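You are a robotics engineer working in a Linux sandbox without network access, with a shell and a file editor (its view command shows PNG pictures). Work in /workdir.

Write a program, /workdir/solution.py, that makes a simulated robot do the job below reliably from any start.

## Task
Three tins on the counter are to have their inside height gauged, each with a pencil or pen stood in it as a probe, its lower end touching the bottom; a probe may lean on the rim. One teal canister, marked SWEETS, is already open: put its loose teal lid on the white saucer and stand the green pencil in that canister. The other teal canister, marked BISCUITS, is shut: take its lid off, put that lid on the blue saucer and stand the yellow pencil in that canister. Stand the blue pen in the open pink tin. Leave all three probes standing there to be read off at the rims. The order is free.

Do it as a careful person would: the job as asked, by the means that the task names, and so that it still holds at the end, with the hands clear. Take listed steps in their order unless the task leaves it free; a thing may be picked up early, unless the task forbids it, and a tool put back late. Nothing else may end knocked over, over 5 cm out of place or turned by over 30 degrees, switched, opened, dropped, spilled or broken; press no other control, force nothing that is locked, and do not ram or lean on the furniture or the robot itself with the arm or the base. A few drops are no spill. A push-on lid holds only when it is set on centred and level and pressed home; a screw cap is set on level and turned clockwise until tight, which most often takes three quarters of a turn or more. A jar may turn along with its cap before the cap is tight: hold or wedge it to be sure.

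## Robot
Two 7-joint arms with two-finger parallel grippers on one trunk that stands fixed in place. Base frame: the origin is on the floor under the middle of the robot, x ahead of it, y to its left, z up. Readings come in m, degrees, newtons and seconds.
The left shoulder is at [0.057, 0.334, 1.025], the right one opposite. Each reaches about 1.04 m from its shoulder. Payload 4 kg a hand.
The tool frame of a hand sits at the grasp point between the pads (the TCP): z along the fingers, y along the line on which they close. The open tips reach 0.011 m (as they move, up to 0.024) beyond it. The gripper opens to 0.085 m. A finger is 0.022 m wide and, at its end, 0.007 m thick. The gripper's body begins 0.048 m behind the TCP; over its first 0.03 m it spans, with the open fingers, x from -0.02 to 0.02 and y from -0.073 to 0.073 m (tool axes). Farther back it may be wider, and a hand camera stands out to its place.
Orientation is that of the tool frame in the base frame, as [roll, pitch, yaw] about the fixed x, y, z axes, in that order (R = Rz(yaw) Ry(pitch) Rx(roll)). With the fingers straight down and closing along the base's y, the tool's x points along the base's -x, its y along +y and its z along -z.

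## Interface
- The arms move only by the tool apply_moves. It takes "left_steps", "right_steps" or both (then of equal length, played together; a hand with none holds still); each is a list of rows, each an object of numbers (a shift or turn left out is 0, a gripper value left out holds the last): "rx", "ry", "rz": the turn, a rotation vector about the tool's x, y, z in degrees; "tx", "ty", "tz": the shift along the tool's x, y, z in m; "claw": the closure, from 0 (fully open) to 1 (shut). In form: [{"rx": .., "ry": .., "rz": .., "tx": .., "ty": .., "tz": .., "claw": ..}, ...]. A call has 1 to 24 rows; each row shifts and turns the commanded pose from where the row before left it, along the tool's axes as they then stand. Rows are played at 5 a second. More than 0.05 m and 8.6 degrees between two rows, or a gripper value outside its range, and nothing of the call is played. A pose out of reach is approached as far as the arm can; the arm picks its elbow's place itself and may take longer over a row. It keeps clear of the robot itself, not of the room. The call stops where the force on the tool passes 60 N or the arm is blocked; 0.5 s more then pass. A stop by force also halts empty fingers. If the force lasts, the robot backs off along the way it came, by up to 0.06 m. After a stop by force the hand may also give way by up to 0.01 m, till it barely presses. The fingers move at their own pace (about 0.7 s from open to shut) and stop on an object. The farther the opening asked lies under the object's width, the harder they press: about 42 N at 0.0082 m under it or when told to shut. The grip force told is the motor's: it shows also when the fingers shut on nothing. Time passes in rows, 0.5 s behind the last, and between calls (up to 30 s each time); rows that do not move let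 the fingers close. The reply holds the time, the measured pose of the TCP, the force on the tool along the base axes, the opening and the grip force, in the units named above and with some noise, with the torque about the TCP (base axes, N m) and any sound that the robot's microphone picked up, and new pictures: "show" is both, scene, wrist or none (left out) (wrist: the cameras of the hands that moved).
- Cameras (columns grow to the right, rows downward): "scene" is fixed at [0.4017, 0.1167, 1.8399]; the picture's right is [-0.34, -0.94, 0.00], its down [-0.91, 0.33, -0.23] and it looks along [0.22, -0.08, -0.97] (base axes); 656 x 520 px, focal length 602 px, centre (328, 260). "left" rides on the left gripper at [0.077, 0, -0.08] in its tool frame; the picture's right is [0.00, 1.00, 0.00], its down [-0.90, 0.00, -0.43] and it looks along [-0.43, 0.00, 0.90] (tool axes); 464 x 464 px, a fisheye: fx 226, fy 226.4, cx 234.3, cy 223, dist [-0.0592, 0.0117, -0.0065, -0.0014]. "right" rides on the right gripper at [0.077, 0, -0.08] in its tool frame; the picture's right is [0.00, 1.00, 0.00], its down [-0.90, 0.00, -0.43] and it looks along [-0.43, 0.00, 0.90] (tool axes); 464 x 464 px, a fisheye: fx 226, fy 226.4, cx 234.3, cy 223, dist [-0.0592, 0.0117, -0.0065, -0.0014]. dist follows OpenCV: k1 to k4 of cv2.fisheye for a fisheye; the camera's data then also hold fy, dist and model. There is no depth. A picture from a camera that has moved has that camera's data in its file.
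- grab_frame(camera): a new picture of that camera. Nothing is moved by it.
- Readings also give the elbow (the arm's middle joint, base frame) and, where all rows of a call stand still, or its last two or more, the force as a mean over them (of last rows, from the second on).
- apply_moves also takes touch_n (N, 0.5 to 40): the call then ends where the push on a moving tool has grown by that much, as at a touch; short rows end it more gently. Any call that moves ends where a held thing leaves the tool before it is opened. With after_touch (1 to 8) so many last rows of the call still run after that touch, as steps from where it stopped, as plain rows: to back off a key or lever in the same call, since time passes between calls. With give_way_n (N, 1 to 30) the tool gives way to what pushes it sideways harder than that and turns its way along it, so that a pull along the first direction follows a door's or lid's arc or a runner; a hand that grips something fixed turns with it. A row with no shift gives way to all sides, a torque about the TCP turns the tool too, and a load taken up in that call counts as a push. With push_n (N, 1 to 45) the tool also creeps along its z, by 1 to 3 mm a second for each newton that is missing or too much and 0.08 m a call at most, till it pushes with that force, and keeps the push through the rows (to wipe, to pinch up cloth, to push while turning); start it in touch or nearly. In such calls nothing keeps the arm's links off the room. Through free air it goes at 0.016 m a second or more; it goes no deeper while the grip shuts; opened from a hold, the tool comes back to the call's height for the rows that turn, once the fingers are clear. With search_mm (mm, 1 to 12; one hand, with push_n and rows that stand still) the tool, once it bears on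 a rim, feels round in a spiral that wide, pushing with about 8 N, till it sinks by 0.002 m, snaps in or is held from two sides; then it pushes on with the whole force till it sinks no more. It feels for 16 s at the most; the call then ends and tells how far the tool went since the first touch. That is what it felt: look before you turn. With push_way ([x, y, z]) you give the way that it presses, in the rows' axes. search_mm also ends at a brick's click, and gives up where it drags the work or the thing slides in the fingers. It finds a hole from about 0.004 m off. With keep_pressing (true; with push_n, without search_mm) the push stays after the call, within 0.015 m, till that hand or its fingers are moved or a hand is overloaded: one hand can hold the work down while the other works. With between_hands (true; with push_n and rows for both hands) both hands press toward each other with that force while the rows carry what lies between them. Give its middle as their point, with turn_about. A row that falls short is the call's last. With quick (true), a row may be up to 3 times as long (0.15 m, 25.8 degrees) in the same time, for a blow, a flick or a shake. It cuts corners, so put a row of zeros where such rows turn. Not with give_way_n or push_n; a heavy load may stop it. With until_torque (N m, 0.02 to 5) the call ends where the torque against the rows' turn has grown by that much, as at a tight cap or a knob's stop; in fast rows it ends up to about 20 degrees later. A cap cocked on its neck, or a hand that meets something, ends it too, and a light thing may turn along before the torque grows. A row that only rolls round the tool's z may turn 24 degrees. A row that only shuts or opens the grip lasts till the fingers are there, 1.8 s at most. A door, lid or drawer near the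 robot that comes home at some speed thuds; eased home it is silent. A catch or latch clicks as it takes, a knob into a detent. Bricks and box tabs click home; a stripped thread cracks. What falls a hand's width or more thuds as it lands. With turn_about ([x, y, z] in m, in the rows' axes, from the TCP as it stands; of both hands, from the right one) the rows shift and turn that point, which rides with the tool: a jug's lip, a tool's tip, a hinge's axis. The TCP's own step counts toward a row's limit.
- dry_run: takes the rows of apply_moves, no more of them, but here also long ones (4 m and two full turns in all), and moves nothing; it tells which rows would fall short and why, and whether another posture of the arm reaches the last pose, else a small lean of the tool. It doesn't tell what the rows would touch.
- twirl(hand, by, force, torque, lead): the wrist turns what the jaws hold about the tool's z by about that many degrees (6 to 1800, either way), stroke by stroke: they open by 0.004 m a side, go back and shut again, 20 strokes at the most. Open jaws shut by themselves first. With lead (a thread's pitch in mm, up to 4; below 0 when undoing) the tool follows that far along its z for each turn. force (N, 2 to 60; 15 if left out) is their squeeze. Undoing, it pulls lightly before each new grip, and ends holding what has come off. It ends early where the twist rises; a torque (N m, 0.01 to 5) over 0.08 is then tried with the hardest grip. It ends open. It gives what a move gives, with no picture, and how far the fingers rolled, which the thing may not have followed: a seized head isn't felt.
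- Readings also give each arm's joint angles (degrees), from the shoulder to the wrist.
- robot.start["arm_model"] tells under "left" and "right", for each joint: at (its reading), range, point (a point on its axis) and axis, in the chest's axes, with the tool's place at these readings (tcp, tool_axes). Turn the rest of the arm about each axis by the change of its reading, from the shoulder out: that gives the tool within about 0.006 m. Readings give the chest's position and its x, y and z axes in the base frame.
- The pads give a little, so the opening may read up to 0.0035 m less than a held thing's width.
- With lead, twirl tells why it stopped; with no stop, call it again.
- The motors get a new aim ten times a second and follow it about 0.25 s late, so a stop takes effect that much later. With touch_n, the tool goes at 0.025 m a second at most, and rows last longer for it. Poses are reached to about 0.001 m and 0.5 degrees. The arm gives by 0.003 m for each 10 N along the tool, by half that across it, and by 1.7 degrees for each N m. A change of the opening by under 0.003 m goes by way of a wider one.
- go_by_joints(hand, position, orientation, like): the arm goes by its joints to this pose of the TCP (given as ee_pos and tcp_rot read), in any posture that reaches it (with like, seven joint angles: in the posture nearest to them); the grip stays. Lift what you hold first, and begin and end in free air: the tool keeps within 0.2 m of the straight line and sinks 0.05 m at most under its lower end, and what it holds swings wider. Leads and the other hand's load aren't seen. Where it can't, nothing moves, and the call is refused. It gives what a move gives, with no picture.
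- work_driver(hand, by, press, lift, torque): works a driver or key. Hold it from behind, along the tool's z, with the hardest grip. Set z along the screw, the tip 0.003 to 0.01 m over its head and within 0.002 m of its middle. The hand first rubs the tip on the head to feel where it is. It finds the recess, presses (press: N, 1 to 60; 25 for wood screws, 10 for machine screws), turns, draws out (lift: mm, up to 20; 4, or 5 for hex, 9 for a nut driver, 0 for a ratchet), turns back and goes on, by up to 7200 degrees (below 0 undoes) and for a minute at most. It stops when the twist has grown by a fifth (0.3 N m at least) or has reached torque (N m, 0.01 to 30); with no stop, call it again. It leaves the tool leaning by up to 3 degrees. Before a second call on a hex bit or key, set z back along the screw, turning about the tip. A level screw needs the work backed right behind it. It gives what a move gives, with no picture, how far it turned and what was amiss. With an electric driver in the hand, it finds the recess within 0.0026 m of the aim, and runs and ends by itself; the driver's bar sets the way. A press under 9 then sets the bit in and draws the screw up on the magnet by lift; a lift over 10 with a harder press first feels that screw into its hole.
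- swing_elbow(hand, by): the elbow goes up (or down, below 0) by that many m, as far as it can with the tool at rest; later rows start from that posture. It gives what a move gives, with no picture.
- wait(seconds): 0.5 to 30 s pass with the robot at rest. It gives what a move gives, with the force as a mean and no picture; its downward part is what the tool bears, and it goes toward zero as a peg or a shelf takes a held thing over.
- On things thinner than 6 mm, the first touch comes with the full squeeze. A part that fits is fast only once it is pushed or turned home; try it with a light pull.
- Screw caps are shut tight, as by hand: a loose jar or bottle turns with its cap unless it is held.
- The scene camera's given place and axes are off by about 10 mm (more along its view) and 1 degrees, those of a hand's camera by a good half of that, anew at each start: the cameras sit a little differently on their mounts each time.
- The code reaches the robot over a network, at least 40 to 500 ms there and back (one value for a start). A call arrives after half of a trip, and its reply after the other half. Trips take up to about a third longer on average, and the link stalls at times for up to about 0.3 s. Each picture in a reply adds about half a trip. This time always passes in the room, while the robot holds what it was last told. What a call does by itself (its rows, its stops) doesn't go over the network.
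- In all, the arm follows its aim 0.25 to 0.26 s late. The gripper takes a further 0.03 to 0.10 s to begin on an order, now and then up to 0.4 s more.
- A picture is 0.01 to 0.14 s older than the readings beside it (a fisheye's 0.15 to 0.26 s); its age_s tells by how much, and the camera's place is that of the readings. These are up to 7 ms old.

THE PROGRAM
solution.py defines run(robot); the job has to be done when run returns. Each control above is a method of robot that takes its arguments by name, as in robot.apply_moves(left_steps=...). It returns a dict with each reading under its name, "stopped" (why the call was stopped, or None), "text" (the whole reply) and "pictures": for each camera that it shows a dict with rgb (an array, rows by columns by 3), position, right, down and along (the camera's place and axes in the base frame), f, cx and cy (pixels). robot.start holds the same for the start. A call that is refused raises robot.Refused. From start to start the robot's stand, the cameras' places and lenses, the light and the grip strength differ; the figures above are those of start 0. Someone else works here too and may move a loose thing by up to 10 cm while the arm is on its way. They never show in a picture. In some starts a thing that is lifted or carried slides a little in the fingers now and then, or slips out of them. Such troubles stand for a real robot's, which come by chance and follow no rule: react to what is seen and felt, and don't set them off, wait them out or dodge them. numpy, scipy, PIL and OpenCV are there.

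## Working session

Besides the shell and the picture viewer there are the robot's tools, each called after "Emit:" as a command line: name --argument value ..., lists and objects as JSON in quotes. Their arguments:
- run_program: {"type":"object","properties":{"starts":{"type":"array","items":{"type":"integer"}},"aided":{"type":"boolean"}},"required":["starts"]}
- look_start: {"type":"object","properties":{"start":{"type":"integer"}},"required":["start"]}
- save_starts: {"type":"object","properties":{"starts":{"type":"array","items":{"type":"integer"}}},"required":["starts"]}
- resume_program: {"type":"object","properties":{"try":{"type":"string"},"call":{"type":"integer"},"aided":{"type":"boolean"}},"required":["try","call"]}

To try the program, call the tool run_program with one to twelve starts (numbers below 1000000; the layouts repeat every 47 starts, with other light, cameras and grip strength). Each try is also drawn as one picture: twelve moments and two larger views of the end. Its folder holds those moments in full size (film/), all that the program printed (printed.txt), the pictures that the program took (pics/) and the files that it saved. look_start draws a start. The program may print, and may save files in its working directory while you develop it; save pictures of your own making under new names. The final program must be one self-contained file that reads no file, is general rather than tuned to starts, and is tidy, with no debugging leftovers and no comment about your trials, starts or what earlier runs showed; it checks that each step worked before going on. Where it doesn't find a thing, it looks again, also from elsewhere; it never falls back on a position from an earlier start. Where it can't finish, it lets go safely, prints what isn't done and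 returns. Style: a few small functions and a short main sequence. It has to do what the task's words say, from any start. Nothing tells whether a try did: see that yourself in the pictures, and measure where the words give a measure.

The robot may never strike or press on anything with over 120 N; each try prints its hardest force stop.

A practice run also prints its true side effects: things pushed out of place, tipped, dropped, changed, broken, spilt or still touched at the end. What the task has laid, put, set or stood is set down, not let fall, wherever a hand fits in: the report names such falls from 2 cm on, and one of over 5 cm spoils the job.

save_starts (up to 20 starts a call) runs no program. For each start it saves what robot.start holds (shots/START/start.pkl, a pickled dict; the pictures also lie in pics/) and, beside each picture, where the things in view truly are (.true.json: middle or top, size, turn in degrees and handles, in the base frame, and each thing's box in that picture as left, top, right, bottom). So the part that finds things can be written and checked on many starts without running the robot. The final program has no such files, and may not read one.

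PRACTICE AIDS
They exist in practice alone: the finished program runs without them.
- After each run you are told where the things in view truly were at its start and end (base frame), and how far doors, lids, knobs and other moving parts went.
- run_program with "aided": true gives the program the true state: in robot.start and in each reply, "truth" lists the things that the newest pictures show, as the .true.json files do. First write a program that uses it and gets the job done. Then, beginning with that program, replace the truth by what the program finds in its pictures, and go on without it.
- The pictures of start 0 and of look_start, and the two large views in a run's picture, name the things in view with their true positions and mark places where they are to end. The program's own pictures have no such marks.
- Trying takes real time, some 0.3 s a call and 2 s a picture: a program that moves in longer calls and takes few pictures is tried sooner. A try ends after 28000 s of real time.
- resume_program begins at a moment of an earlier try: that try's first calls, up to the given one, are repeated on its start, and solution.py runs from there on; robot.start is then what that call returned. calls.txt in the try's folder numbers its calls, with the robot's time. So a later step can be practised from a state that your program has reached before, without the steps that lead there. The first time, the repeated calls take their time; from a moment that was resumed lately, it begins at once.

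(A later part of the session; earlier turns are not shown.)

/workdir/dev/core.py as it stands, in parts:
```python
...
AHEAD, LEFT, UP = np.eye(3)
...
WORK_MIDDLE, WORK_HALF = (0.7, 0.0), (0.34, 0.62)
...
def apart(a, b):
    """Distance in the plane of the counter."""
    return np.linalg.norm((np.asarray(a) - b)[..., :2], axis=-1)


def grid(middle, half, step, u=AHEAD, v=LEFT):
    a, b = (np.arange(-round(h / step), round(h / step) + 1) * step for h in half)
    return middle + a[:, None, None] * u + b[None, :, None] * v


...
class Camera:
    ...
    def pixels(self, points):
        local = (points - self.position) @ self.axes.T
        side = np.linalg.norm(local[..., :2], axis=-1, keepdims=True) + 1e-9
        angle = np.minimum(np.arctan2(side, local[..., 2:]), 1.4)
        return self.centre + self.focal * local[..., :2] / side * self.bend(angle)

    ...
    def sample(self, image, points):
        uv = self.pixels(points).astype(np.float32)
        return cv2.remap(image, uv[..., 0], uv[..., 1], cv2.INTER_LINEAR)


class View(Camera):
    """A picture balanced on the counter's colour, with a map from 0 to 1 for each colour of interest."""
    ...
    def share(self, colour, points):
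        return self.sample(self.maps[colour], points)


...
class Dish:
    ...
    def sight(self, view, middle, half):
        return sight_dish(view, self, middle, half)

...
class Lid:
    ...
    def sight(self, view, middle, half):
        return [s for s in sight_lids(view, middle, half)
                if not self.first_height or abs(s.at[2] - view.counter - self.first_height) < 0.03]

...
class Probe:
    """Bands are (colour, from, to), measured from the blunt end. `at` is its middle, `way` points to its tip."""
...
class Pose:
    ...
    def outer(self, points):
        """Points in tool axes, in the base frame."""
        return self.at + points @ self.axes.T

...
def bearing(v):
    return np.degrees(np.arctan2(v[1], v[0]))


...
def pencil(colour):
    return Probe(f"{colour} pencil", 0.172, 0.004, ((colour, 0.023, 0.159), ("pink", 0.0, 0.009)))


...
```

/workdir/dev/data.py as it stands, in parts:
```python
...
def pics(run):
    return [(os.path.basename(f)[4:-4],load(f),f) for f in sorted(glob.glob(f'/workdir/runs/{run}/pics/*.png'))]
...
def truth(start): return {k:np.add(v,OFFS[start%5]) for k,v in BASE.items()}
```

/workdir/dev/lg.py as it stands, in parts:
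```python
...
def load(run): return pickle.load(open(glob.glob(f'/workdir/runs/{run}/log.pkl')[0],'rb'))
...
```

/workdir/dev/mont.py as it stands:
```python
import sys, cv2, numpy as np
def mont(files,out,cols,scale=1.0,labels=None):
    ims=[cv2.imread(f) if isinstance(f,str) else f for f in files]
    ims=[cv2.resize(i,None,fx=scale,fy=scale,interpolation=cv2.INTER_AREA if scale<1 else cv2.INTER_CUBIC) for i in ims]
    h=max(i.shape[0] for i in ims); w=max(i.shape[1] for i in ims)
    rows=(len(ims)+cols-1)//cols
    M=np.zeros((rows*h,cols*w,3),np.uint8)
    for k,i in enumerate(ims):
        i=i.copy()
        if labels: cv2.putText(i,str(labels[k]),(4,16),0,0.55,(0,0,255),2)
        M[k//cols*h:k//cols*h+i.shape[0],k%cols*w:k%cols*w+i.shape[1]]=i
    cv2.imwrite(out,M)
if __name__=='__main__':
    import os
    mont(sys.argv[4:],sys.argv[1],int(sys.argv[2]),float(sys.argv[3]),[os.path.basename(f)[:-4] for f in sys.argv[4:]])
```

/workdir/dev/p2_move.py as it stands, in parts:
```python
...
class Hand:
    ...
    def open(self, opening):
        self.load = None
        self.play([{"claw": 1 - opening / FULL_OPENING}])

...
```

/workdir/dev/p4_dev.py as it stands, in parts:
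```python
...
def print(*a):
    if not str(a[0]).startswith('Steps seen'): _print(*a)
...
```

```bash
cd /workdir/dev; cp core.py core_v3.py; head -20 ../runs/015_start18/printed.txt; python3 lg.py 015_start18 121 212 | cut -c1-330 | head -100; cat data.py crops.py
```

```text
[54] SWEETS lid; [88] BISCUITS lid; [122] blue pen;   [143] in hand: [-24.   0.   6.] -0.7 deg
  [149] touch -19.6 mm blue pen
Setback: the blue pen did not come to the bottom of the pink tin.
  [166] scene: blue pen jumped [-33.  -3.]
[166] blue pen;   [182] right: yellow pencil jumped [21. -1.]
  [187] in hand: [-25.   0.   8.] 1.0 deg
  [193] touch -17.9 mm blue pen
Setback: the blue pen did not come to the bottom of the pink tin.
  [210] scene: blue pen jumped [-33.  -1.]
[210] blue pen; Setback: the blue pen slipped out of the fingers.
  [230] scene misses ['blue pen']
[237] blue pen;   [253] right: yellow pencil jumped [21. -1.]
  [258] left: yellow pencil jumped [-23.   2.]
  [258] in hand: [-24.   0.   8.] 1.4 deg
  [264] touch -18.0 mm blue pen
Setback: the blue pen did not come to the bottom of the pink tin.
  [281] scene: blue pen jumped [-31.  -0.]
[281] blue pen;   [297] right: yellow pencil jumped [23. -1.]
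  [302] left: yellow pencil jumped [-15.   2.]
  [302] in hand: [-23.  -0.   8.] 1.4 deg
121 r [1] t 227.7 [ 0.48  -0.6    1.099] [173  -7  16] w 0.0851 F [0.8, 0.7, 0.9] J [-40  19  -9  75   3  77  46]  
122 grab_frame {'camera': 'scene'} 
   seen {'whis': [0.66, -0.41, 0.78], 'yelp': [0.569, 0.06, 0.764], 'SWEc': [0.709, -0.18, 0.911], 'SWEl': [0.661, -0.409, 0.813], 'pint': [0.748, -0.021, 0.874], 'blus': [0.649, 0.328, 0.78], 'grep': [0.569, -0.13, 0.765], 'blup': [0.559, -0.029, 0.765], 'BISc': [0.739, 0.139, 0.911], 'BISl': [0.648, 0.33, 0.813]}
124 r [24] t 235.2 [ 0.503 -0.028  0.9  ] [-180   15  180] w 0.0851 F [-0.3, -0.1, -0.1] J [ 14  38 -42  94  46  54 106]  
125 r [1] t 236.4 [ 0.501 -0.029  0.857] [-180   15  180] w 0.0851 F [-0.7, 0.1, -0.6] J [ 16  41 -39  97  50  48 101]  
126 grab_frame {'camera': 'right'} 
   seen {'blus': [0.649, 0.33, 0.78], 'yelp': [0.572, 0.06, 0.764], 'blup': [0.567, -0.03, 0.765], 'grep': [0.57, -0.131, 0.765]}
127 r [1] t 239.3 [ 0.501 -0.03   0.857] [-180   15  180] w 0.0318 F [0.7, 0.3, -1.4] J [ 16  41 -39  97  50  48 101]  
129 r [5] t 241.8 [ 0.509 -0.027  0.81 ] [-180   15 -180] w 0.0318 F [0.8, 0.1, 0.5] J [ 18  46 -35  98  55  43  97]  
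130 r [1] t 242.8 [ 0.509 -0.03   0.809] [180  15 180] w 0.0318 F [0.2, -0.5, 0.8] J [ 17  46 -35  98  54  43  97]  
131 r [4, 3] t 244.5 [ 0.509 -0.03   0.794] [-180   15 -180] w 0.0318 F [0.4, 0.2, 0.1] J [ 18  47 -33  99  56  41  96]  
132 r [16, 2.5] t 247.8 [ 0.509 -0.031  0.785] [-180   15  180] w 0.0318 F [0.1, -0.3, -0.3] J [ 19  48 -32  99  57  40  94] stopped in row 11 (right hand): the force on the t 
   ('touch', 132, np.float64(-0.0010292293268019392), None, None)
133 r [1] t 248.9 [ 0.509 -0.031  0.786] [-180   15  180] w 0.0318 F [0.9, -0.1, 0.2] J [ 19  48 -32  99  57  40  94]  
134 r [1] t 250.5 [ 0.509 -0.031  0.787] [-180   15  180] w 0.0125 F [1.0, 0.4, -0.3] J [ 19  48 -32  99  57  40  94]  
135 r [4] t 252.2 [ 0.509 -0.03   0.807] [-180   15  180] w 0.0125 F [-0.4, -0.6, -0.1] J [ 18  46 -34  98  55  43  97]  
137 r [23] t 258.3 [ 0.559 -0.034  0.921] [180 -62  25] w 0.0125 F [-0.4, -0.2, 0.0] J [ 62  39  36 134   5 -48 -26]  
138 grab_frame {'camera': 'right'} 
   seen {'yelp': [0.58, 0.059, 0.765], 'SWEc': [0.71, -0.182, 0.911], 'pint': [0.748, -0.021, 0.874], 'blus': [0.649, 0.332, 0.78], 'BISc': [0.735, 0.137, 0.911]}
140 r [11] t 263.2 [ 0.755 -0.019  1.018] [-180  -62   24] w 0.0122 F [-1.2, -0.3, -1.0] J [ 35  36  17  94  32 -15 -38]  
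142 l [17] t 268.3 [0.59  0.173 1.019] [-180  -65  -51] w 0.0853 F [0.4, 0.2, 0.0] J [-49  38 -58 119 -94  20 148]  
143 grab_frame {'camera': 'left'} 
   seen {'whis': [0.652, -0.41, 0.78], 'yelp': [0.579, 0.061, 0.764], 'SWEc': [0.707, -0.177, 0.911], 'pint': [0.75, -0.02, 0.874], 'grep': [0.57, -0.129, 0.765], 'BISc': [0.739, 0.14, 0.911]}
   ('held', 143, 'blue pen', array([-0.024,  0.   ,  0.006]), np.float64(-0.7437848847501202))
145 r [6] t 272.2 [ 0.761 -0.013  1.023] [-180  -63   24] w 0.0122 F [-0.7, -0.3, -0.1] J [ 36  37  19  93  33 -15 -41]  
146 r [4] t 274.0 [ 0.761 -0.015  0.952] [180 -63  25] w 0.0122 F [-0.4, 0.8, -0.3] J [ 40  45  26  97  24 -26 -36]  
147 r [7, 3] t 276.4 [ 0.761 -0.015  0.927] [-180  -63   24] w 0.0122 F [-0.6, 0.5, -0.5] J [ 40  48  25  97  23 -29 -36]  
148 r [24, 2.5] t 282.4 [ 0.76  -0.014  0.903] [-179  -63   24] w 0.0122 F [0.7, 1.1, -0.2] J [ 41  51  28  98  21 -32 -36]  
149 r [3, 2.5] t 283.9 [ 0.761 -0.015  0.899] [179 -63  25] w 0.0122 F [-0.3, 0.7, 0.1] J [ 42  52  28  98  20 -32 -36]  
   ('touch', 149, np.float64(-0.019592198444194575), 'blue pen', (array([-0.074,  0.   ,  0.041]), array([-0.969,  0.   ,  0.248])))
151 l [17] t 289.1 [0.482 0.601 1.101] [-173   -7  -15] w 0.0853 F [0.0, -0.4, -0.3] J [-36  19  -4  74   1  77  47]  
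152 go_by_joints {'hand': 'left', 'position': [0.48, 0.6, 1.1], 'like': [-45, 22, -15, 80, 5, 70, 45], 'orientation': [-172.89292388955346, -7.053022130283176, -15.438548586742305]} 
153 l [1] t 291.6 [0.48 0.6  1.1 ] [-173   -7  -16] w 0.0853 F [0.3, 0.1, -0.1] J [-40  19 -10  75   4  76  45]  
155 r [24] t 297.8 [ 0.509 -0.011  0.816] [172  18 164] w 0.0122 F [0.1, 0.2, 0.4] J [ 21  44 -32 101  60  38  75]  
156 r [3] t 299.4 [ 0.488 -0.028  0.811] [-180   15  179] w 0.0122 F [0.6, -0.3, 0.6] J [ 18  45 -37 101  58  44  92]  
157 r [1] t 300.6 [ 0.489 -0.029  0.811] [180  15 180] w 0.0122 F [0.0, -0.1, -0.4] J [ 17  45 -38 101  58  44  92]  
158 r [5, 3] t 302.6 [ 0.489 -0.029  0.793] [-180   15  180] w 0.0122 F [-0.4, 0.7, 0.8] J [ 19  47 -35 102  60  42  90]  
159 r [19, 2.5] t 305.2 [ 0.489 -0.029  0.786] [-180   15  180] w 0.0122 F [-0.5, 0.3, -0.2] J [ 19  47 -35 102  61  41  89] stopped in row 9 (right hand): the force on the to 
   ('touch', 159, np.float64(0.0006012424428640806), 'blue pen', (array([-0.074,  0.   ,  0.041]), array([-0.969,  0.   ,  0.248])))
160 r [1] t 306.7 [ 0.489 -0.029  0.786] [-180   15  180] w 0.0324 F [-1.2, 0.1, 0.9] J [ 19  47 -35 102  60  41  89]  
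162 r [24] t 313.0 [ 0.481 -0.522  1.057] [171  -5  38] w 0.0324 F [0.7, 0.5, -0.7] J [-37  15 -16  89   5  67  57]  
163 r [4] t 314.7 [ 0.48  -0.599  1.1  ] [173  -7  16] w 0.0324 F [-0.3, 0.1, -1.3] J [-41  19 -12  75   4  76  45]  
164 go_by_joints {'hand': 'right', 'position': [0.48, -0.6, 1.1], 'like': [-45, 22, -15, 80, 5, 70, 45], 'orientation': [172.8929238895535, -7.053022130283188, 15.438548586742318]} 
165 r [1] t 317.6 [ 0.48 -0.6   1.1 ] [173  -7  16] w 0.0855 F [0.3, 0.0, 0.3] J [-42  19 -12  75   4  76  45]  
166 grab_frame {'camera': 'scene'} 
   seen {'whis': [0.66, -0.41, 0.78], 'yelp': [0.569, 0.06, 0.764], 'SWEc': [0.709, -0.18, 0.911], 'SWEl': [0.661, -0.409, 0.813], 'pint': [0.748, -0.021, 0.874], 'blus': [0.649, 0.328, 0.78], 'grep': [0.569, -0.13, 0.765], 'blup': [0.538, -0.033, 0.765], 'BISc': [0.739, 0.139, 0.911], 'BISl': [0.649, 0.33, 0.813]}
168 r [24] t 325.8 [ 0.483 -0.035  0.899] [-180   15 -180] w 0.0855 F [1.0, -0.1, 0.2] J [ 13  36 -43  98  46  52 104]  
169 r [1] t 326.9 [ 0.48  -0.033  0.856] [ 180   15 -179] w 0.0855 F [-0.1, -0.1, -0.5] J [ 16  40 -39 101  51  47  99]  
170 grab_frame {'camera': 'right'} 
   seen {'blus': [0.65, 0.332, 0.78], 'yelp': [0.573, 0.06, 0.764], 'blup': [0.546, -0.034, 0.765], 'grep': [0.573, -0.131, 0.765]}
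171 r [1] t 330.5 [ 0.481 -0.032  0.856] [ 180   15 -179] w 0.0322 F [-0.5, -0.1, 0.6] J [ 16  40 -39 101  51  47  99]  
173 r [5] t 332.8 [ 0.487 -0.033  0.81 ] [-180   15 -179] w 0.0322 F [0.1, 0.3, -0.6] J [ 18  44 -35 102  56  42  94]  
174 r [1] t 333.9 [ 0.488 -0.035  0.81 ] [-180   15 -179] w 0.0322 F [-0.5, -0.3, 0.0] J [ 18  44 -35 102  56  42  95]  
175 r [4, 3] t 335.7 [ 0.488 -0.035  0.797] [-180   15 -179] w 0.0322 F [0.8, 0.2, 1.0] J [ 18  45 -34 103  57  40  93]  
176 r [19, 2.5] t 339.3 [ 0.489 -0.034  0.785] [-180   15 -180] w 0.0322 F [-0.4, -0.3, 0.8] J [ 19  46 -32 103  59  39  91] stopped in row 13 (right hand): the force on the t 
   ('touch', 176, np.float64(-0.0010292293267997188), None, None)
177 r [1] t 340.5 [ 0.49  -0.034  0.787] [-180   15 -180] w 0.0322 F [-0.4, 0.0, -0.1] J [ 19  46 -32 103  58  39  92]  
178 r [1] t 342.1 [ 0.49  -0.034  0.787] [ 180   15 -180] w 0.0119 F [-0.7, 0.6, 0.2] J [ 19  46 -32 103  59  38  91]  
179 r [4] t 343.8 [ 0.489 -0.034  0.807] [ 180   15 -180] w 0.0119 F [-0.4, -0.5, -0.3] J [ 18  44 -34 103  57  41  93]  
181 r [23] t 349.8 [ 0.54  -0.038  0.919] [180 -62  24] w 0.0119 F [-0.1, 0.3, -0.3] J [ 66  38  39 136   4 -49 -27]  
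182 grab_frame {'camera': 'right'} 
   seen {'yelp': [0.594, 0.059, 0.765], 'SWEc': [0.71, -0.182, 0.911], 'pint': [0.748, -0.021, 0.874], 'blus': [0.649, 0.332, 0.78], 'BISc': [0.741, 0.142, 0.911]}
184 r [12] t 355.0 [ 0.754 -0.017  1.019] [180 -62  24] w 0.0119 F [0.3, 0.0, -0.1] J [ 37  37  20  94  35 -16 -43]  
186 l [17] t 360.1 [0.59  0.173 1.017] [-180  -65  -51] w 0.0853 F [-0.3, 0.8, -0.2] J [-49  39 -58 119 -93  21 147]  
187 grab_frame {'camera': 'left'} 
   seen {'whis': [0.66, -0.411, 0.78], 'yelp': [0.579, 0.061, 0.764], 'SWEc': [0.707, -0.178, 0.911], 'pint': [0.75, -0.02, 0.874], 'grep': [0.57, -0.129, 0.765], 'BISc': [0.739, 0.14, 0.911]}
   ('held', 187, 'blue pen', array([-0.025,  0.   ,  0.008]), np.float64(1.0463721043297354))
189 r [6] t 363.8 [ 0.76  -0.016  1.02 ] [-180  -61   24] w 0.0117 F [0.5, -0.3, 0.8] J [ 34  37  16  92  38 -12 -44]  
190 r [4] t 365.6 [ 0.761 -0.013  0.952] [-180  -61   24] w 0.0117 F [0.4, -0.1, -1.5] J [ 39  44  24  95  30 -22 -42]  
191 r [7, 3] t 367.9 [ 0.762 -0.015  0.927] [180 -61  24] w 0.0117 F [-0.6, -0.2, -0.4] J [ 41  47  27  96  26 -26 -40]  
192 r [24, 2.5] t 373.7 [ 0.761 -0.014  0.903] [180 -61  24] w 0.0117 F [0.8, 0.1, -0.3] J [ 41  50  27  96  24 -28 -39]  
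193 r [3, 2.5] t 375.2 [ 0.761 -0.014  0.901] [180 -61  25] w 0.0117 F [0.1, 0.0, 0.0] J [ 40  50  27  96  24 -29 -39]  
   ('touch', 193, np.float64(-0.017878396382131845), 'blue pen', (array([-0.073,  0.   ,  0.044]), array([-0.96 ,  0.   ,  0.281])))
195 l [17] t 380.4 [0.48  0.6   1.104] [-173   -7  -15] w 0.0853 F [-0.3, -0.3, 0.0] J [-36  18  -5  74   1  77  47]  
196 go_by_joints {'hand': 'left', 'position': [0.48, 0.6, 1.1], 'like': [-45, 22, -15, 80, 5, 70, 45], 'orientation': [-172.89292388955346, -7.053022130283176, -15.438548586742305]} 
197 l [1] t 383.1 [0.48 0.6  1.1 ] [-173   -7  -15] w 0.0853 F [0.2, 0.2, -0.3] J [-40  19 -11  75   3  76  45]  
199 r [24] t 389.3 [ 0.508 -0.01   0.814] [172  18 164] w 0.0117 F [0.3, 0.0, 0.4] J [ 20  45 -34 101  62  39  73]  
200 r [4] t 391.0 [ 0.489 -0.029  0.811] [180  15 179] w 0.0117 F [0.1, -0.2, -0.4] J [ 16  46 -39 101  59  45  90]  
201 r [1] t 392.1 [ 0.489 -0.028  0.811] [180  15 180] w 0.0117 F [0.7, -0.2, -0.8] J [ 16  46 -39 102  60  45  91]  
202 r [4, 3] t 393.8 [ 0.488 -0.03   0.795] [180  15 180] w 0.0117 F [0.4, 0.0, 0.4] J [ 17  47 -38 102  62  43  89]  
203 r [20, 2.5] t 397.1 [ 0.49  -0.029  0.788] [180  15 180] w 0.011 F [-0.3, 0.1, -0.1] J [ 17  48 -37 102  62  42  88] stopped in row 12 (right hand): the force on the t 
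   ('touch', 203, np.float64(-0.0003426062424640719), 'blue pen', (array([-0.073,  0.   ,  0.044]), array([-0.96 ,  0.   ,  0.281])))
204 r [1] t 398.5 [ 0.49  -0.029  0.788] [180  15 180] w 0.0315 F [-0.6, -0.1, 0.3] J [ 17  48 -37 102  62  42  88]  
206 r [24] t 404.6 [ 0.48  -0.522  1.056] [171  -5  38] w 0.0315 F [-0.2, 0.3, 0.4] J [-41  15 -21  89   6  66  56]  
207 r [4] t 406.3 [ 0.481 -0.599  1.101] [173  -7  15] w 0.0315 F [0.1, -0.2, 0.7] J [-43  19 -15  75   5  77  44]  
208 go_by_joints {'hand': 'right', 'position': [0.48, -0.6, 1.1], 'like': [-45, 22, -15, 80, 5, 70, 45], 'orientation': [172.8929238895535, -7.053022130283188, 15.438548586742318]} 
209 r [1] t 409.4 [ 0.48 -0.6   1.1 ] [173  -7  15] w 0.0853 F [0.4, -0.1, 0.8] J [-41  19 -12  75   4  77  45]  
210 grab_frame {'camera': 'scene'} 
   seen {'whis': [0.66, -0.41, 0.78], 'yelp': [0.569, 0.06, 0.764], 'SWEc': [0.709, -0.18, 0.911], 'SWEl': [0.661, -0.41, 0.813], 'pint': [0.748, -0.021, 0.874], 'blus': [0.649, 0.328, 0.78], 'grep': [0.569, -0.13, 0.765], 'blup': [0.538, -0.03, 0.765], 'BISc': [0.739, 0.139, 0.911], 'BISl': [0.648, 0.33, 0.813]}
212 r [24] t 416.8 [ 0.48  -0.027  0.896] [-180   15  178] w 0.0853 F [0.4, 0.5, 0.0] J [ 15  37 -42  97  46  54 100]  
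import glob,json,os,cv2,numpy as np
def load(f):
    p=json.load(open(f[:-4]+'.json')); p['rgb']=cv2.imread(f)[...,::-1].copy(); return p
def pics(run):
    return [(os.path.basename(f)[4:-4],load(f),f) for f in sorted(glob.glob(f'/workdir/runs/{run}/pics/*.png'))]
OFFS={0:(0.05,0),1:(0,0.05),2:(-0.05,0),3:(0,-0.05),4:(0,0)}
BASE=dict(biscuits=(.74,.19),sweets=(.71,-.13),tea=(.75,.03),lid=(.57,-.23),white=(.66,-.36),blue=(.65,.38),yellow=(.57,.11),green=(.57,-.08),pen=(.56,.02))
def truth(start): return {k:np.add(v,OFFS[start%5]) for k,v in BASE.items()}
import pickle,cv2,numpy as np,data
from lg import *
from core import *
from mont import mont
def crop(r,at,half=.075,px=200,wb=True):
    L=load(r[0]); e=[e for e in L if e[0]=='look' and e[1]==r[1]][-1]; v=View(data.load(r[3]),e[6][r[2]],e[7])
    g=grid(np.array(at,float),(half,half),2*half/px,u=-AHEAD,v=-LEFT); return np.uint8(np.clip(v.sample(v.rgb,g)*220,0,255))[...,::-1].copy(),v
def tr(r,k): return data.truth(int(r[0].split('start')[1])%47)[k]
```

```bash
cd /workdir/dev; cat mont.py; cat > t_held.py <<'E'
import sys,glob,cv2,numpy as np,data,lg
from core import *
def frames(run):
    P=data.pics(run)[3:]; L=lg.load(run)
    g=[e for e in L if e[0]=='call' and e[2]=='grab_frame']; byn={e[1]:(p,e) for e,p in zip(g,P)}
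    return L,byn
def held_cases(run):
    L,byn=frames(run)
    for e in L:
        if e[0]=='held' and 'lid' not in e[2]:
            (cam,pic,f),call=byn[e[1]]; lk=[x for x in L if x[0]=='look' and x[1]==e[1]][-1]
            side='left' if cam=='right' else 'right'
            r=[x for x in L if x[0]=='call' and x[1]<e[1] and x[2]=='apply_moves' and side+'_steps' in x[3]][-1][4]
            pose=Pose(np.array(r[side+'_ee_pos']),Rotation.from_euler('xyz',r[side+'_tcp_rot'],degrees=True).as_matrix())
            t=next((x for x in L if x[0]=='touch' and x[1]>e[1] and x[3]==e[2]),None)
            yield dict(run=run,n=e[1],name=e[2],d=e[3],deg=e[4],pic=pic,f=f,mount=lk[6][cam],counter=lk[7],pose=pose,touch=t,truth=call[4].get('truth'))
if __name__=='__main__':
    tiles=[]
    for run in sys.argv[1:]:
        for c in list(held_cases(run))[:1]:
            v=View(c['pic'],c['mount'],c['counter']); pose=c['pose']; at=c['touch'][4][0]-c['d']
            g=grid(pose.outer(at),(0.13,0.06),0.0005,-pose.axes[:,0],pose.axes[:,2])
            im=np.uint8(np.clip(v.sample(v.rgb,g)*220,0,255))[...,::-1]
            m=np.dstack([v.share('blue',g),v.share('dark',g)*.6,v.share('dark',g)*.6])
            tiles+=[im,np.uint8(m*255)]
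            print(run,c['n'],c['d'],c['deg'],c['touch'][2],[t for t in c['truth'] if t['name']=='pen'], pose.outer(at))
    cv2.imwrite('w.png',np.hstack(tiles))
E
python3 t_held.py 015_start18 015_start13 015_start21
```

```text
import sys, cv2, numpy as np
def mont(files,out,cols,scale=1.0,labels=None):
    ims=[cv2.imread(f) if isinstance(f,str) else f for f in files]
    ims=[cv2.resize(i,None,fx=scale,fy=scale,interpolation=cv2.INTER_AREA if scale<1 else cv2.INTER_CUBIC) for i in ims]
    h=max(i.shape[0] for i in ims); w=max(i.shape[1] for i in ims)
    rows=(len(ims)+cols-1)//cols
    M=np.zeros((rows*h,cols*w,3),np.uint8)
    for k,i in enumerate(ims):
        i=i.copy()
        if labels: cv2.putText(i,str(labels[k]),(4,16),0,0.55,(0,0,255),2)
        M[k//cols*h:k//cols*h+i.shape[0],k%cols*w:k%cols*w+i.shape[1]]=i
    cv2.imwrite(out,M)
if __name__=='__main__':
    import os
    mont(sys.argv[4:],sys.argv[1],int(sys.argv[2]),float(sys.argv[3]),[os.path.basename(f)[:-4] for f in sys.argv[4:]])
015_start18 143 [-0.024  0.     0.006] -0.7437848847501202 -0.019592198444194575 [{'name': 'pen', 'centre': [0.764, -0.015, 0.964], 'size': [0.142, 0.012, 0.01], 'yaw': -152.0, 'tilt': 77, 'foot_top_z': [0.893, 1.034]}] [ 0.762 -0.015  0.957]
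015_start13 162 [ 0.003 -0.     0.003] 0.04068817641089833 -0.002387340233623414 [{'name': 'pen', 'centre': [0.766, -0.012, 0.961], 'size': [0.142, 0.012, 0.01], 'yaw': -162.0, 'tilt': 88, 'foot_top_z': [0.891, 1.032]}] [ 0.763 -0.015  0.958]
015_start21 144 [-0.    -0.     0.001] 0.9382302387811102 -0.0067619986370546226 [{'name': 'pen', 'centre': [0.764, 0.072, 0.965], 'size': [0.142, 0.012, 0.01], 'yaw': 163.0, 'tilt': 78, 'foot_top_z': [0.894, 1.035]}] [0.763 0.073 0.96 ]
```

View /workdir/dev/w.png

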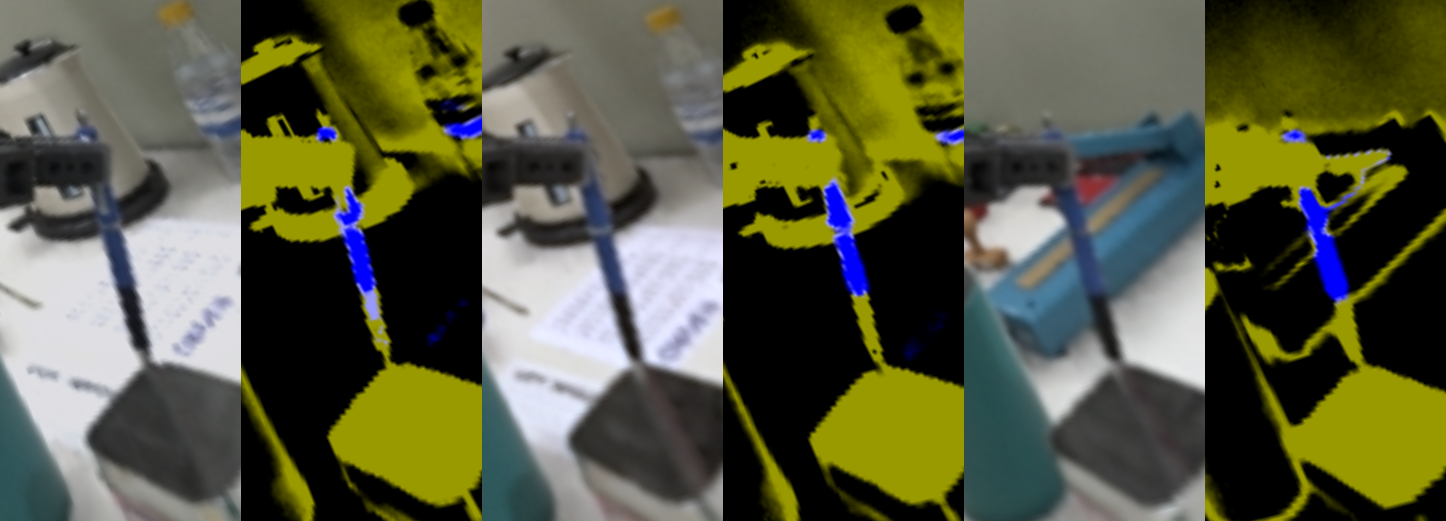

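```bash
cd /workdir/dev; cat > t_y.py <<'E'
import sys,cv2,numpy as np,lg
from core import *
from t_held import frames
run,n=sys.argv[1],int(sys.argv[2]); L,byn=frames(run)
(cam,pic,f),call=byn[n]; lk=[x for x in L if x[0]=='look' and x[1]>=n][0]
v=View(pic,lk[6][cam],lk[7])
g=grid(np.array([.68,0,v.counter+.004]),(.25,.5),.0012,-AHEAD,-LEFT)
im=np.uint8(np.clip(v.sample(v.rgb,g)*220,0,255))[...,::-1]
m=np.dstack([v.share('blue',g),v.share('green',g),v.share('yellow',g)])
cv2.imwrite('w.png',np.vstack([im,np.uint8(m*255)]))
for p in (pencil('yellow'),pencil('green'),Probe("blue pen", 0.142, 0.005, (("blue", 0.008, 0.091), ("dark", 0.091, 0.124)))):
    print(p.name,[(round(s.score,2),np.round(s.at,3)[:2].tolist(),round(bearing(s.way))) for s in p.sight(v,WORK_MIDDLE,WORK_HALF)])
E
python3 t_y.py 015_start20 88
```

```text
yellow pencil [(np.float64(0.82), [0.521, -0.3], 90), (np.float64(0.82), [0.521, -0.291], -90), (np.float64(0.83), [0.521, -0.301], 91), (np.float64(0.83), [0.521, -0.292], -89), (np.float64(0.79), [0.518, 0.217], -93), (np.float64(0.79), [0.518, 0.208], 87)]
green pencil [(np.float64(0.91), [0.629, -0.081], 180), (np.float64(0.96), [0.62, -0.081], 0)]
blue pen [(np.float64(0.7), [0.858, -0.308], -148), (np.float64(0.64), [0.88, -0.294], 32), (np.float64(0.7), [0.566, 0.02], -180), (np.float64(0.92), [0.612, 0.02], 0)]
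```

View /workdir/dev/w.png

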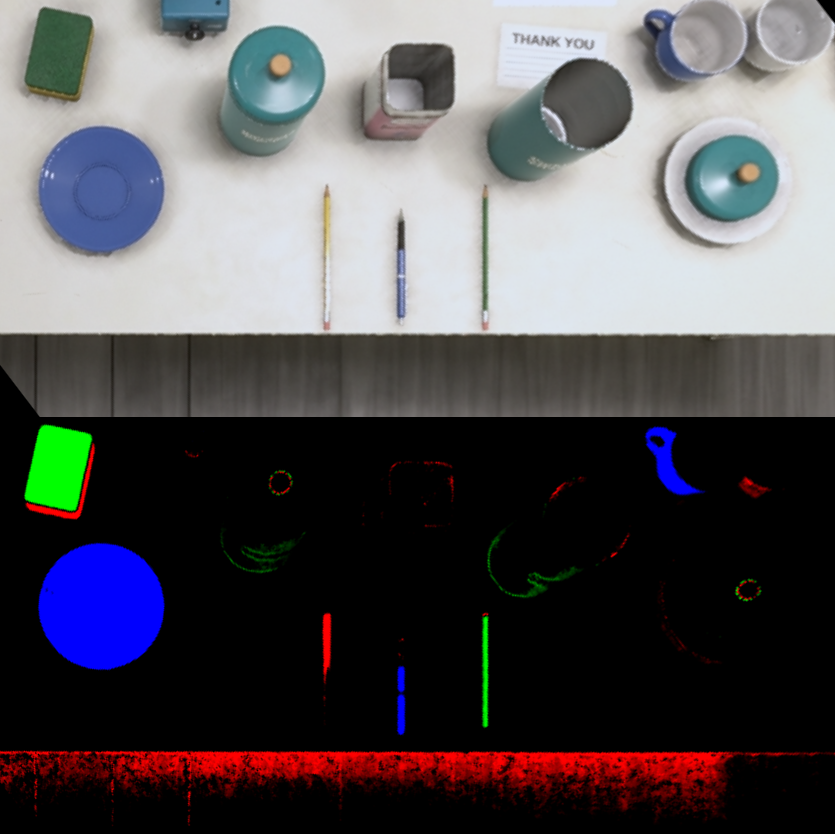

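```bash
cd /workdir/dev; cat ev.py | head -60; nproc; cat > mkset.py <<'E'
"""collects (run,n,cam,file,mount,counter,truth) of all aided runs into set.pkl"""
import sys,glob,os,pickle,lg,data
out=[]
for p in sorted(sum((glob.glob('/workdir/runs/'+g) for g in sys.argv[1:]),[])):
    run=os.path.basename(p); L=lg.load(run); F=sorted(glob.glob(p+'/pics/*.png'))[3:]
    g=[e for e in L if e[0]=='call' and e[2]=='grab_frame']; lk=[e for e in L if e[0]=='look'][0]
    assert len(g)==len(F),(run,len(g),len(F))
    for e,f in zip(g,F): out.append(dict(run=run,n=e[1],cam=e[3]['camera'],f=f,mount=lk[6][e[3]['camera']],counter=lk[7],truth=e[4]['truth']))
pickle.dump(out,open('set.pkl','wb')); print(len(out))
E
python3 mkset.py '013*' '014*' '015*'; python3 -c "
import pickle;S=pickle.load(open('set.pkl','rb'));print(S[12]['truth'])"
```

```text
"""re-run the sight functions on logged looks; compare with truth.  usage: ev.py glob..."""
import sys,glob,os,re,pickle,collections
from multiprocessing import Pool
from lg import *
import data
from core import *
def mk():
    return {t.name:t for t in [Dish("white saucer","white",.0745,.0745,.019),Dish("blue saucer","blue",.0745,.0745,.019),Dish("SWEETS canister","teal",.047,.047,.15),Dish("BISCUITS canister","teal",.047,.047,.15),Dish("pink tin","pink",.0355,.012,.113),
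      Lid("SWEETS lid",None),Lid("BISCUITS lid",None),Probe("blue pen",0.142,0.005,(("blue",0.008,0.091),("dark",0.091,0.124))),pencil("green"),pencil("yellow")]}
KEY={"white saucer":('white','saucer',.77),"blue saucer":('blue','saucer',.77),"SWEETS canister":('sweets','canister',.835),"BISCUITS canister":('biscuits','canister',.835),"pink tin":('tea','tea tin',.816),"SWEETS lid":('lid','lid',.782),"BISCUITS lid":('biscuits','lid',.918),"blue pen":('pen','pen',.765),"green pencil":('green','pencil',.764),"yellow pencil":('yellow','pencil',.764)}
def track(run):
    s=int(run.split('start')[1]); T0=data.truth(s%47); T={k:dict(centre=[*T0[v[0]],v[2]],yaw=0,tilt=0) for k,v in KEY.items()}
    for n,cam,pic,e in looks(run):
        vis=set()
        for kind in {v[1] for v in KEY.values()}:
            ts=[t for t in e[8] or [] if t['name']==kind and 'centre' in t]; ks=[k for k in KEY if KEY[k][1]==kind]
            for d,i,k in sorted((np.linalg.norm(np.subtract(t['centre'],T[k]['centre'])),i,k) for i,t in enumerate(ts) for k in ks):
                if k not in vis and ts[i] is not None: T[k]=ts[i]; vis.add(k); ts[i]=None
        yield n,cam,pic,e,dict(T),vis
def one(run):
    out=[]; TH=mk()
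    for n,cam,pic,e,T,vis in track(run):
        v=View(pic[1],e[6][cam],e[7])
        for k,t in TH.items():
            if k in e[5]: continue
            c=np.array(T[k]['centre']); t.at=np.array([*c[:2],e[7]+getattr(t,'height',0)])
            if k=='BISCUITS canister' and T['BISCUITS lid']['centre'][2]>.9 and 'BISCUITS lid' not in e[5]: continue
        for k,t in TH.items():
            if k in e[5] or t.at is None: continue
            c=np.array(T[k]['centre'])
            if isinstance(t,Probe):
                for d in TH.values():
                    if isinstance(d,Dish) and d.is_tin and d.at is not None and not (d.name[0]=='B' and T['BISCUITS lid']['centre'][2]>.9):
                        occ=[q for q in ("blue pen","green pencil","yellow pencil") if T[q]['centre'][2]>.8 and apart(T[q]['centre'],d.at)<.05]
                        if k in occ or not occ: out.append((run,n,cam,pic[2],'in '+k,shown_inside(v,t,d),k in occ,d.name))
                if c[2]>.8: continue
            if k=='BISCUITS canister' and T['BISCUITS lid']['centre'][2]>.9: continue
            S=list(t.sight(v,c,(.12,.12))); tr=[];fa=[]
            for s in S:
                ok=apart(s.at,c)<.015 and (not isinstance(t,Probe) or np.cos(np.radians(bearing(s.way)-T[k]['yaw']))>.99)
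                (tr if ok else fa).append(s)
            b=max(tr,key=lambda s:s.score,default=None); f=max(fa,key=lambda s:s.score,default=None)
            out.append((run,n,cam,pic[2],k,b and b.score,b and (b.at-c)[:2]*1000,f and f.score,f and (f.at-c)[:2]*1000,np.linalg.norm(v.position-c)))
    return out
if __name__=='__main__':
    runs=[os.path.basename(p) for g in sys.argv[1:] for p in sorted(glob.glob('../runs/'+g))]
    with Pool(2) as p: R=sum(p.map(one,runs),[])
    pickle.dump(R,open('ev.pkl','wb'))
    q=lambda x,ps:np.round(np.percentile(x,ps),2) if len(x) else '-'
    for k,t in mk().items():
        for c in ('scene','hand'):
            X=[r for r in R if r[4]==k and (r[2]=='scene')==(c=='scene')]
            tr=[r[5] or 0 for r in X]; err=[np.linalg.norm(r[6]) for r in X if (r[5] or 0)>t.FAIR]; fa=[r[7] for r in X if r[7] and r[7]>(r[5] or 0)]
            print(f'{k:18}{c:6}n={len(X)} seen {np.mean(np.array(tr)>t.FAIR):.2f} sure {np.mean(np.array(tr)>t.SURE):.2f} true',q(tr,[0,10,50]),'err',q(err,[50,90,100]),'false',np.round(sorted(fa)[-4:],2))
        if isinstance(t,Probe):
            for c in ('scene','hand'):
                X=[r for r in R if r[4]=='in '+k and (r[2]=='scene')==(c=='scene')]
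                print('   in',c,q([r[5]*1000 for r in X if r[6]],[0,10,50,90]),'false',np.round(sorted(r[5]*1000 for r in X if not r[6])[-6:],1))
2
968
[{'name': 'canister', 'centre': [0.79, 0.19, 0.835], 'size': [0.096, 0.096, 0.15], 'yaw': -90.0, 'tilt': 0, 'foot_top_z': [0.76, 0.91]}, {'name': 'pencil', 'centre': [0.62, 0.11, 0.764], 'size': [0.172, 0.008, 0.008], 'yaw': 0.0, 'tilt': 0, 'foot_top_z': [0.76, 0.768]}, {'name': 'jar', 'top': [0.79, 0.19, 0.764], 'size': [0.068, 0.068], 'yaw': -90.0}, {'name': 'pencil', 'centre': [0.62, -0.08, 0.764], 'size': [0.172, 0.008, 0.008], 'yaw': 0.0, 'tilt': 0, 'foot_top_z': [0.76, 0.768]}, {'name': 'pen', 'centre': [0.61, 0.02, 0.765], 'size': [0.142, 0.012, 0.01], 'yaw': 0.0, 'tilt': 0, 'foot_top_z': [0.76, 0.77]}, {'name': 'lid', 'centre': [0.62, -0.23, 0.782], 'size': [0.101, 0.101, 0.044], 'yaw': -90.0, 'tilt': 0, 'foot_top_z': [0.76, 0.804], 'handles': [[0.62, -0.23, 0.799]]}, {'name': 'saucer', 'top': [0.71, -0.36, 0.766], 'size': [0.07, 0.07], 'yaw': -90.0}, {'name': 'lid', 'centre': [0.79, 0.19, 0.918], 'size': [0.101, 0.101, 0.044], 'yaw': -90.0, 'tilt': 0, 'foot_top_z': [0.896, 0.94], 'handles': [[0.79, 0.19, 0.935]]}, {'name': 'saucer', 'top': [0.7, 0.38, 0.766], 'size': [0.07, 0.07], 'yaw': -90.0}, {'name': 'open mango pouch', 'centre': [0.66, 0.755, 0.768], 'corners': [[0.729, 0.669, 0.771], [0.719, 0.838, 0.769], [0.593, 0.831, 0.769], [0.6, 0.663, 0.771]], 'top_z': 0.778}]
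```

```bash
cd /workdir/dev; cat > t_hsv.py <<'E'
import pickle,collections,data,numpy as np
from multiprocessing import Pool
from core import *
S=pickle.load(open('set.pkl','rb'))
B={'yellow':('yellow','pencil',.172,.03,.15),'green':('green','pencil',.172,.03,.15),'penblue':('pen','pen',.142,.015,.085),'pendark':('pen','pen',.142,.096,.12),'eraserY':('yellow','pencil',.172,.002,.007)}
def one(s):
    T0=data.truth(int(s['run'].split('start')[1])%47); v=View(data.load(s['f']),s['mount'],s['counter']); out=[]
    for k,(key,name,L,a,b) in B.items():
        t=[t for t in s['truth'] if t['name']==name and t['yaw']==0 and apart(t['centre'],np.r_[T0[key],0])<.003]
        if not t: continue
        c=np.array(t[0]['centre']); g=grid(c+((a+b)/2-L/2)*AHEAD,((b-a)/2,.005),.001); uv=v.pixels(g)
        if uv.min()<5 or uv.max()>(650 if s['cam']=='scene' else 459): continue
        rgb=v.sample(v.rgb,g); h,sat,val=cv2.split(cv2.cvtColor(rgb,cv2.COLOR_RGB2HSV)); ch=sat*val
        j=(val if k=='pendark' else -ch).mean(0).argmin()
        out.append((k,s['cam']=='scene',np.linalg.norm(v.position-c),np.median(h[:,j]),np.median(sat[:,j]),np.median(val[:,j]),np.median(ch[:,j]),s['run'],s['n']))
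    return out
if __name__=='__main__':
    with Pool(2) as p: R=sum(p.map(one,S),[])
    pickle.dump(R,open('hsv.pkl','wb'))
    for k in B:
        for nm,f in (('scene',lambda r:r[1]),('near',lambda r:not r[1] and r[2]<.27),('far',lambda r:not r[1] and .27<=r[2]<.5)):
            X=np.array([r[3:7] for r in R if r[0]==k and f(r)])
            print(f'{k:8}{nm:6}{len(X):4}',*[n+str(np.round(np.percentile(X[:,i],[0,3,20,50,80,97,100]),0 if i==0 else 2).tolist()) for i,n in enumerate('HSVC')])
E
python3 t_hsv.py
```

```text
yellow  scene  183 H[44.0, 45.0, 46.0, 47.0, 48.0, 48.0, 48.0] S[0.19, 0.2, 0.45, 0.54, 0.59, 0.63, 0.64] V[0.7, 0.74, 0.86, 0.93, 0.95, 0.98, 0.98] C[0.16, 0.16, 0.4, 0.48, 0.55, 0.59, 0.6]
yellow  near    80 H[46.0, 47.0, 48.0, 48.0, 49.0, 49.0, 275.0] S[0.03, 0.58, 0.64, 0.67, 0.7, 0.73, 0.75] V[0.21, 0.81, 0.88, 0.91, 0.94, 0.98, 0.99] C[0.01, 0.51, 0.57, 0.61, 0.64, 0.68, 0.68]
yellow  far    551 H[39.0, 45.0, 47.0, 47.0, 48.0, 239.0, 291.0] S[0.02, 0.04, 0.24, 0.52, 0.58, 0.69, 0.77] V[0.16, 0.23, 0.74, 0.84, 0.91, 1.01, 1.06] C[0.0, 0.01, 0.2, 0.43, 0.49, 0.56, 0.63]
green   scene  149 H[103.0, 103.0, 117.0, 123.0, 128.0, 215.0, 215.0] S[0.1, 0.11, 0.3, 0.33, 0.37, 0.4, 0.42] V[0.42, 0.43, 0.46, 0.5, 0.52, 1.27, 1.3] C[0.1, 0.12, 0.14, 0.16, 0.18, 0.2, 0.2]
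green   near    86 H[118.0, 120.0, 123.0, 126.0, 128.0, 130.0, 131.0] S[0.27, 0.32, 0.4, 0.45, 0.48, 0.5, 0.51] V[0.4, 0.42, 0.44, 0.47, 0.5, 0.53, 0.54] C[0.11, 0.14, 0.18, 0.21, 0.22, 0.24, 0.24]
green   far    442 H[101.0, 106.0, 114.0, 122.0, 133.0, 239.0, 278.0] S[0.03, 0.06, 0.2, 0.29, 0.33, 0.37, 0.41] V[0.22, 0.27, 0.43, 0.48, 0.53, 0.96, 1.14] C[0.0, 0.01, 0.11, 0.14, 0.16, 0.18, 0.21]
penblue scene  107 H[223.0, 223.0, 224.0, 225.0, 225.0, 229.0, 229.0] S[0.3, 0.3, 0.39, 0.52, 0.55, 0.57, 0.57] V[0.66, 0.67, 0.72, 0.75, 0.82, 1.0, 1.01] C[0.22, 0.27, 0.35, 0.38, 0.41, 0.42, 0.43]
penblue near    29 H[221.0, 222.0, 223.0, 223.0, 224.0, 224.0, 224.0] S[0.54, 0.55, 0.58, 0.6, 0.6, 0.61, 0.61] V[0.71, 0.71, 0.72, 0.73, 0.74, 0.75, 0.75] C[0.4, 0.4, 0.42, 0.43, 0.44, 0.44, 0.45]
penblue far    376 H[25.0, 45.0, 224.0, 225.0, 226.0, 253.0, 290.0] S[0.01, 0.03, 0.08, 0.42, 0.5, 0.56, 0.59] V[0.1, 0.19, 0.33, 0.68, 0.8, 0.86, 0.9] C[0.0, 0.01, 0.02, 0.31, 0.35, 0.39, 0.43]
pendark scene  107 H[8.0, 13.0, 17.0, 26.0, 57.0, 334.0, 343.0] S[0.03, 0.04, 0.05, 0.1, 0.17, 0.59, 0.64] V[0.1, 0.1, 0.13, 0.21, 0.24, 0.26, 0.26] C[0.0, 0.01, 0.01, 0.02, 0.03, 0.08, 0.09]
pendark near    29 H[18.0, 24.0, 31.0, 182.0, 256.0, 338.0, 351.0] S[0.02, 0.02, 0.04, 0.05, 0.08, 0.15, 0.24] V[0.15, 0.17, 0.19, 0.2, 0.22, 0.23, 0.23] C[0.0, 0.0, 0.01, 0.01, 0.02, 0.03, 0.04]
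pendark far    376 H[9.0, 14.0, 23.0, 47.0, 250.0, 333.0, 342.0] S[0.01, 0.02, 0.03, 0.06, 0.11, 0.2, 0.41] V[0.1, 0.13, 0.18, 0.22, 0.25, 0.34, 0.54] C[0.0, 0.0, 0.01, 0.01, 0.02, 0.04, 0.06]
eraserY scene  183 H[0.0, 0.0, 1.0, 2.0, 358.0, 359.0, 360.0] S[0.25, 0.25, 0.29, 0.31, 0.33, 0.34, 0.43] V[0.68, 0.73, 0.8, 0.85, 0.88, 0.91, 0.92] C[0.19, 0.19, 0.23, 0.27, 0.28, 0.3, 0.3]
eraserY near    78 H[0.0, 0.0, 1.0, 3.0, 359.0, 360.0, 360.0] S[0.05, 0.33, 0.35, 0.37, 0.38, 0.4, 0.41] V[0.09, 0.65, 0.76, 0.79, 0.85, 0.9, 0.92] C[0.01, 0.25, 0.28, 0.29, 0.31, 0.34, 0.34]
eraserY far    551 H[0.0, 1.0, 2.0, 4.0, 235.0, 359.0, 360.0] S[0.0, 0.03, 0.09, 0.29, 0.32, 0.35, 0.38] V[0.06, 0.16, 0.36, 0.73, 0.81, 0.86, 0.9] C[0.0, 0.01, 0.03, 0.21, 0.25, 0.28, 0.33]
```

```bash
cd /workdir/dev; time python3 ev.py '015*'; cp ev.pkl ev_old.pkl
```

```text
white saucer      scene n=88 seen 1.00 sure 1.00 true [0.69 0.72 0.82] err [1.5  3.   3.35] false []
white saucer      hand  n=201 seen 0.56 sure 0.28 true [0.   0.   0.35] err [ 2.12  9.12 12.09] false [0.31 0.32 0.4  0.48]
blue saucer       scene n=88 seen 1.00 sure 1.00 true [0.87 0.91 0.93] err [1.5  2.12 3.35] false []
blue saucer       hand  n=201 seen 0.67 sure 0.49 true [0.   0.   0.51] err [2.12 3.35 6.36] false []
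SWEETS canister   scene n=88 seen 1.00 sure 1.00 true [0.56 0.66 0.77] err [1.5  2.12 3.  ] false []
SWEETS canister   hand  n=201 seen 0.61 sure 0.58 true [0.   0.   0.57] err [ 1.5   3.   11.72] false [0.25 0.25 0.26 0.26]
BISCUITS canister scene n=64 seen 1.00 sure 1.00 true [0.66 0.72 0.75] err [1.5  2.12 3.  ] false []
BISCUITS canister hand  n=163 seen 0.61 sure 0.30 true [0.   0.   0.39] err [2.12 6.22 9.6 ] false [0.23 0.24 0.25 0.28]
pink tin          scene n=88 seen 1.00 sure 0.84 true [0.37 0.41 0.72] err [1.5  3.35 3.35] false []
pink tin          hand  n=201 seen 0.58 sure 0.56 true [0.  0.  0.7] err [ 1.5   2.12 12.73] false [0.4  0.4  0.41 0.42]
SWEETS lid        scene n=88 seen 1.00 sure 1.00 true [0.77 0.79 0.98] err [ 3.17  7.16 10.32] false []
SWEETS lid        hand  n=189 seen 0.18 sure 0.16 true [0. 0. 0.] err [11.03 14.41 14.83] false [0.54 0.54 0.55 0.58]
BISCUITS lid      scene n=88 seen 1.00 sure 1.00 true [0.62 0.65 0.81] err [4.12 7.43 7.64] false []
BISCUITS lid      hand  n=189 seen 0.21 sure 0.21 true [0. 0. 0.] err [10.66 14.26 14.96] false [0.48 0.49 0.49 0.49]
blue pen          scene n=54 seen 1.00 sure 1.00 true [0.92 0.92 0.96] err [1.66 2.58 3.84] false []
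blue pen          hand  n=89 seen 0.57 sure 0.54 true [0.   0.   0.89] err [4.17 6.42 8.51] false [0.22 0.23 0.47]
   in scene [ 7.4  10.59 17.5  45.17] false [0. 0. 0. 0. 0. 0.]
   in hand [ 0.    0.   47.55 70.26] false [0.  0.  0.2 0.2 0.3 2.1]
green pencil      scene n=62 seen 0.94 sure 0.76 true [0.38 0.63 0.96] err [1.12 1.75 2.81] false []
green pencil      hand  n=135 seen 0.73 sure 0.54 true [0.   0.   0.85] err [1.56 6.2  9.49] false [0.3]
   in scene [ 0.    0.    0.   38.25] false [0.  0.  0.  0.  0.  0.1]
   in hand [ 0.    0.    0.   43.25] false [0.  0.1 0.2 0.4 0.4 0.6]
yellow pencil     scene n=76 seen 0.95 sure 0.91 true [0.   0.84 0.97] err [1.08 2.22 3.56] false [0.81 0.81 0.82 0.82]
yellow pencil     hand  n=176 seen 0.83 sure 0.81 true [0.   0.   0.94] err [ 2.09  7.35 14.3 ] false [0.31 0.36 0.39 0.4 ]
   in scene [ 1.12 14.04 31.44 70.53] false [0.2 0.5 0.6 0.9 0.9 1. ]
   in hand [44. 44. 44. 44.] false [ 7.6  8.9  9.9 10.8 16.6 18.1]
real	1m22.255s
user	2m25.693s
sys	0m0.343s
```

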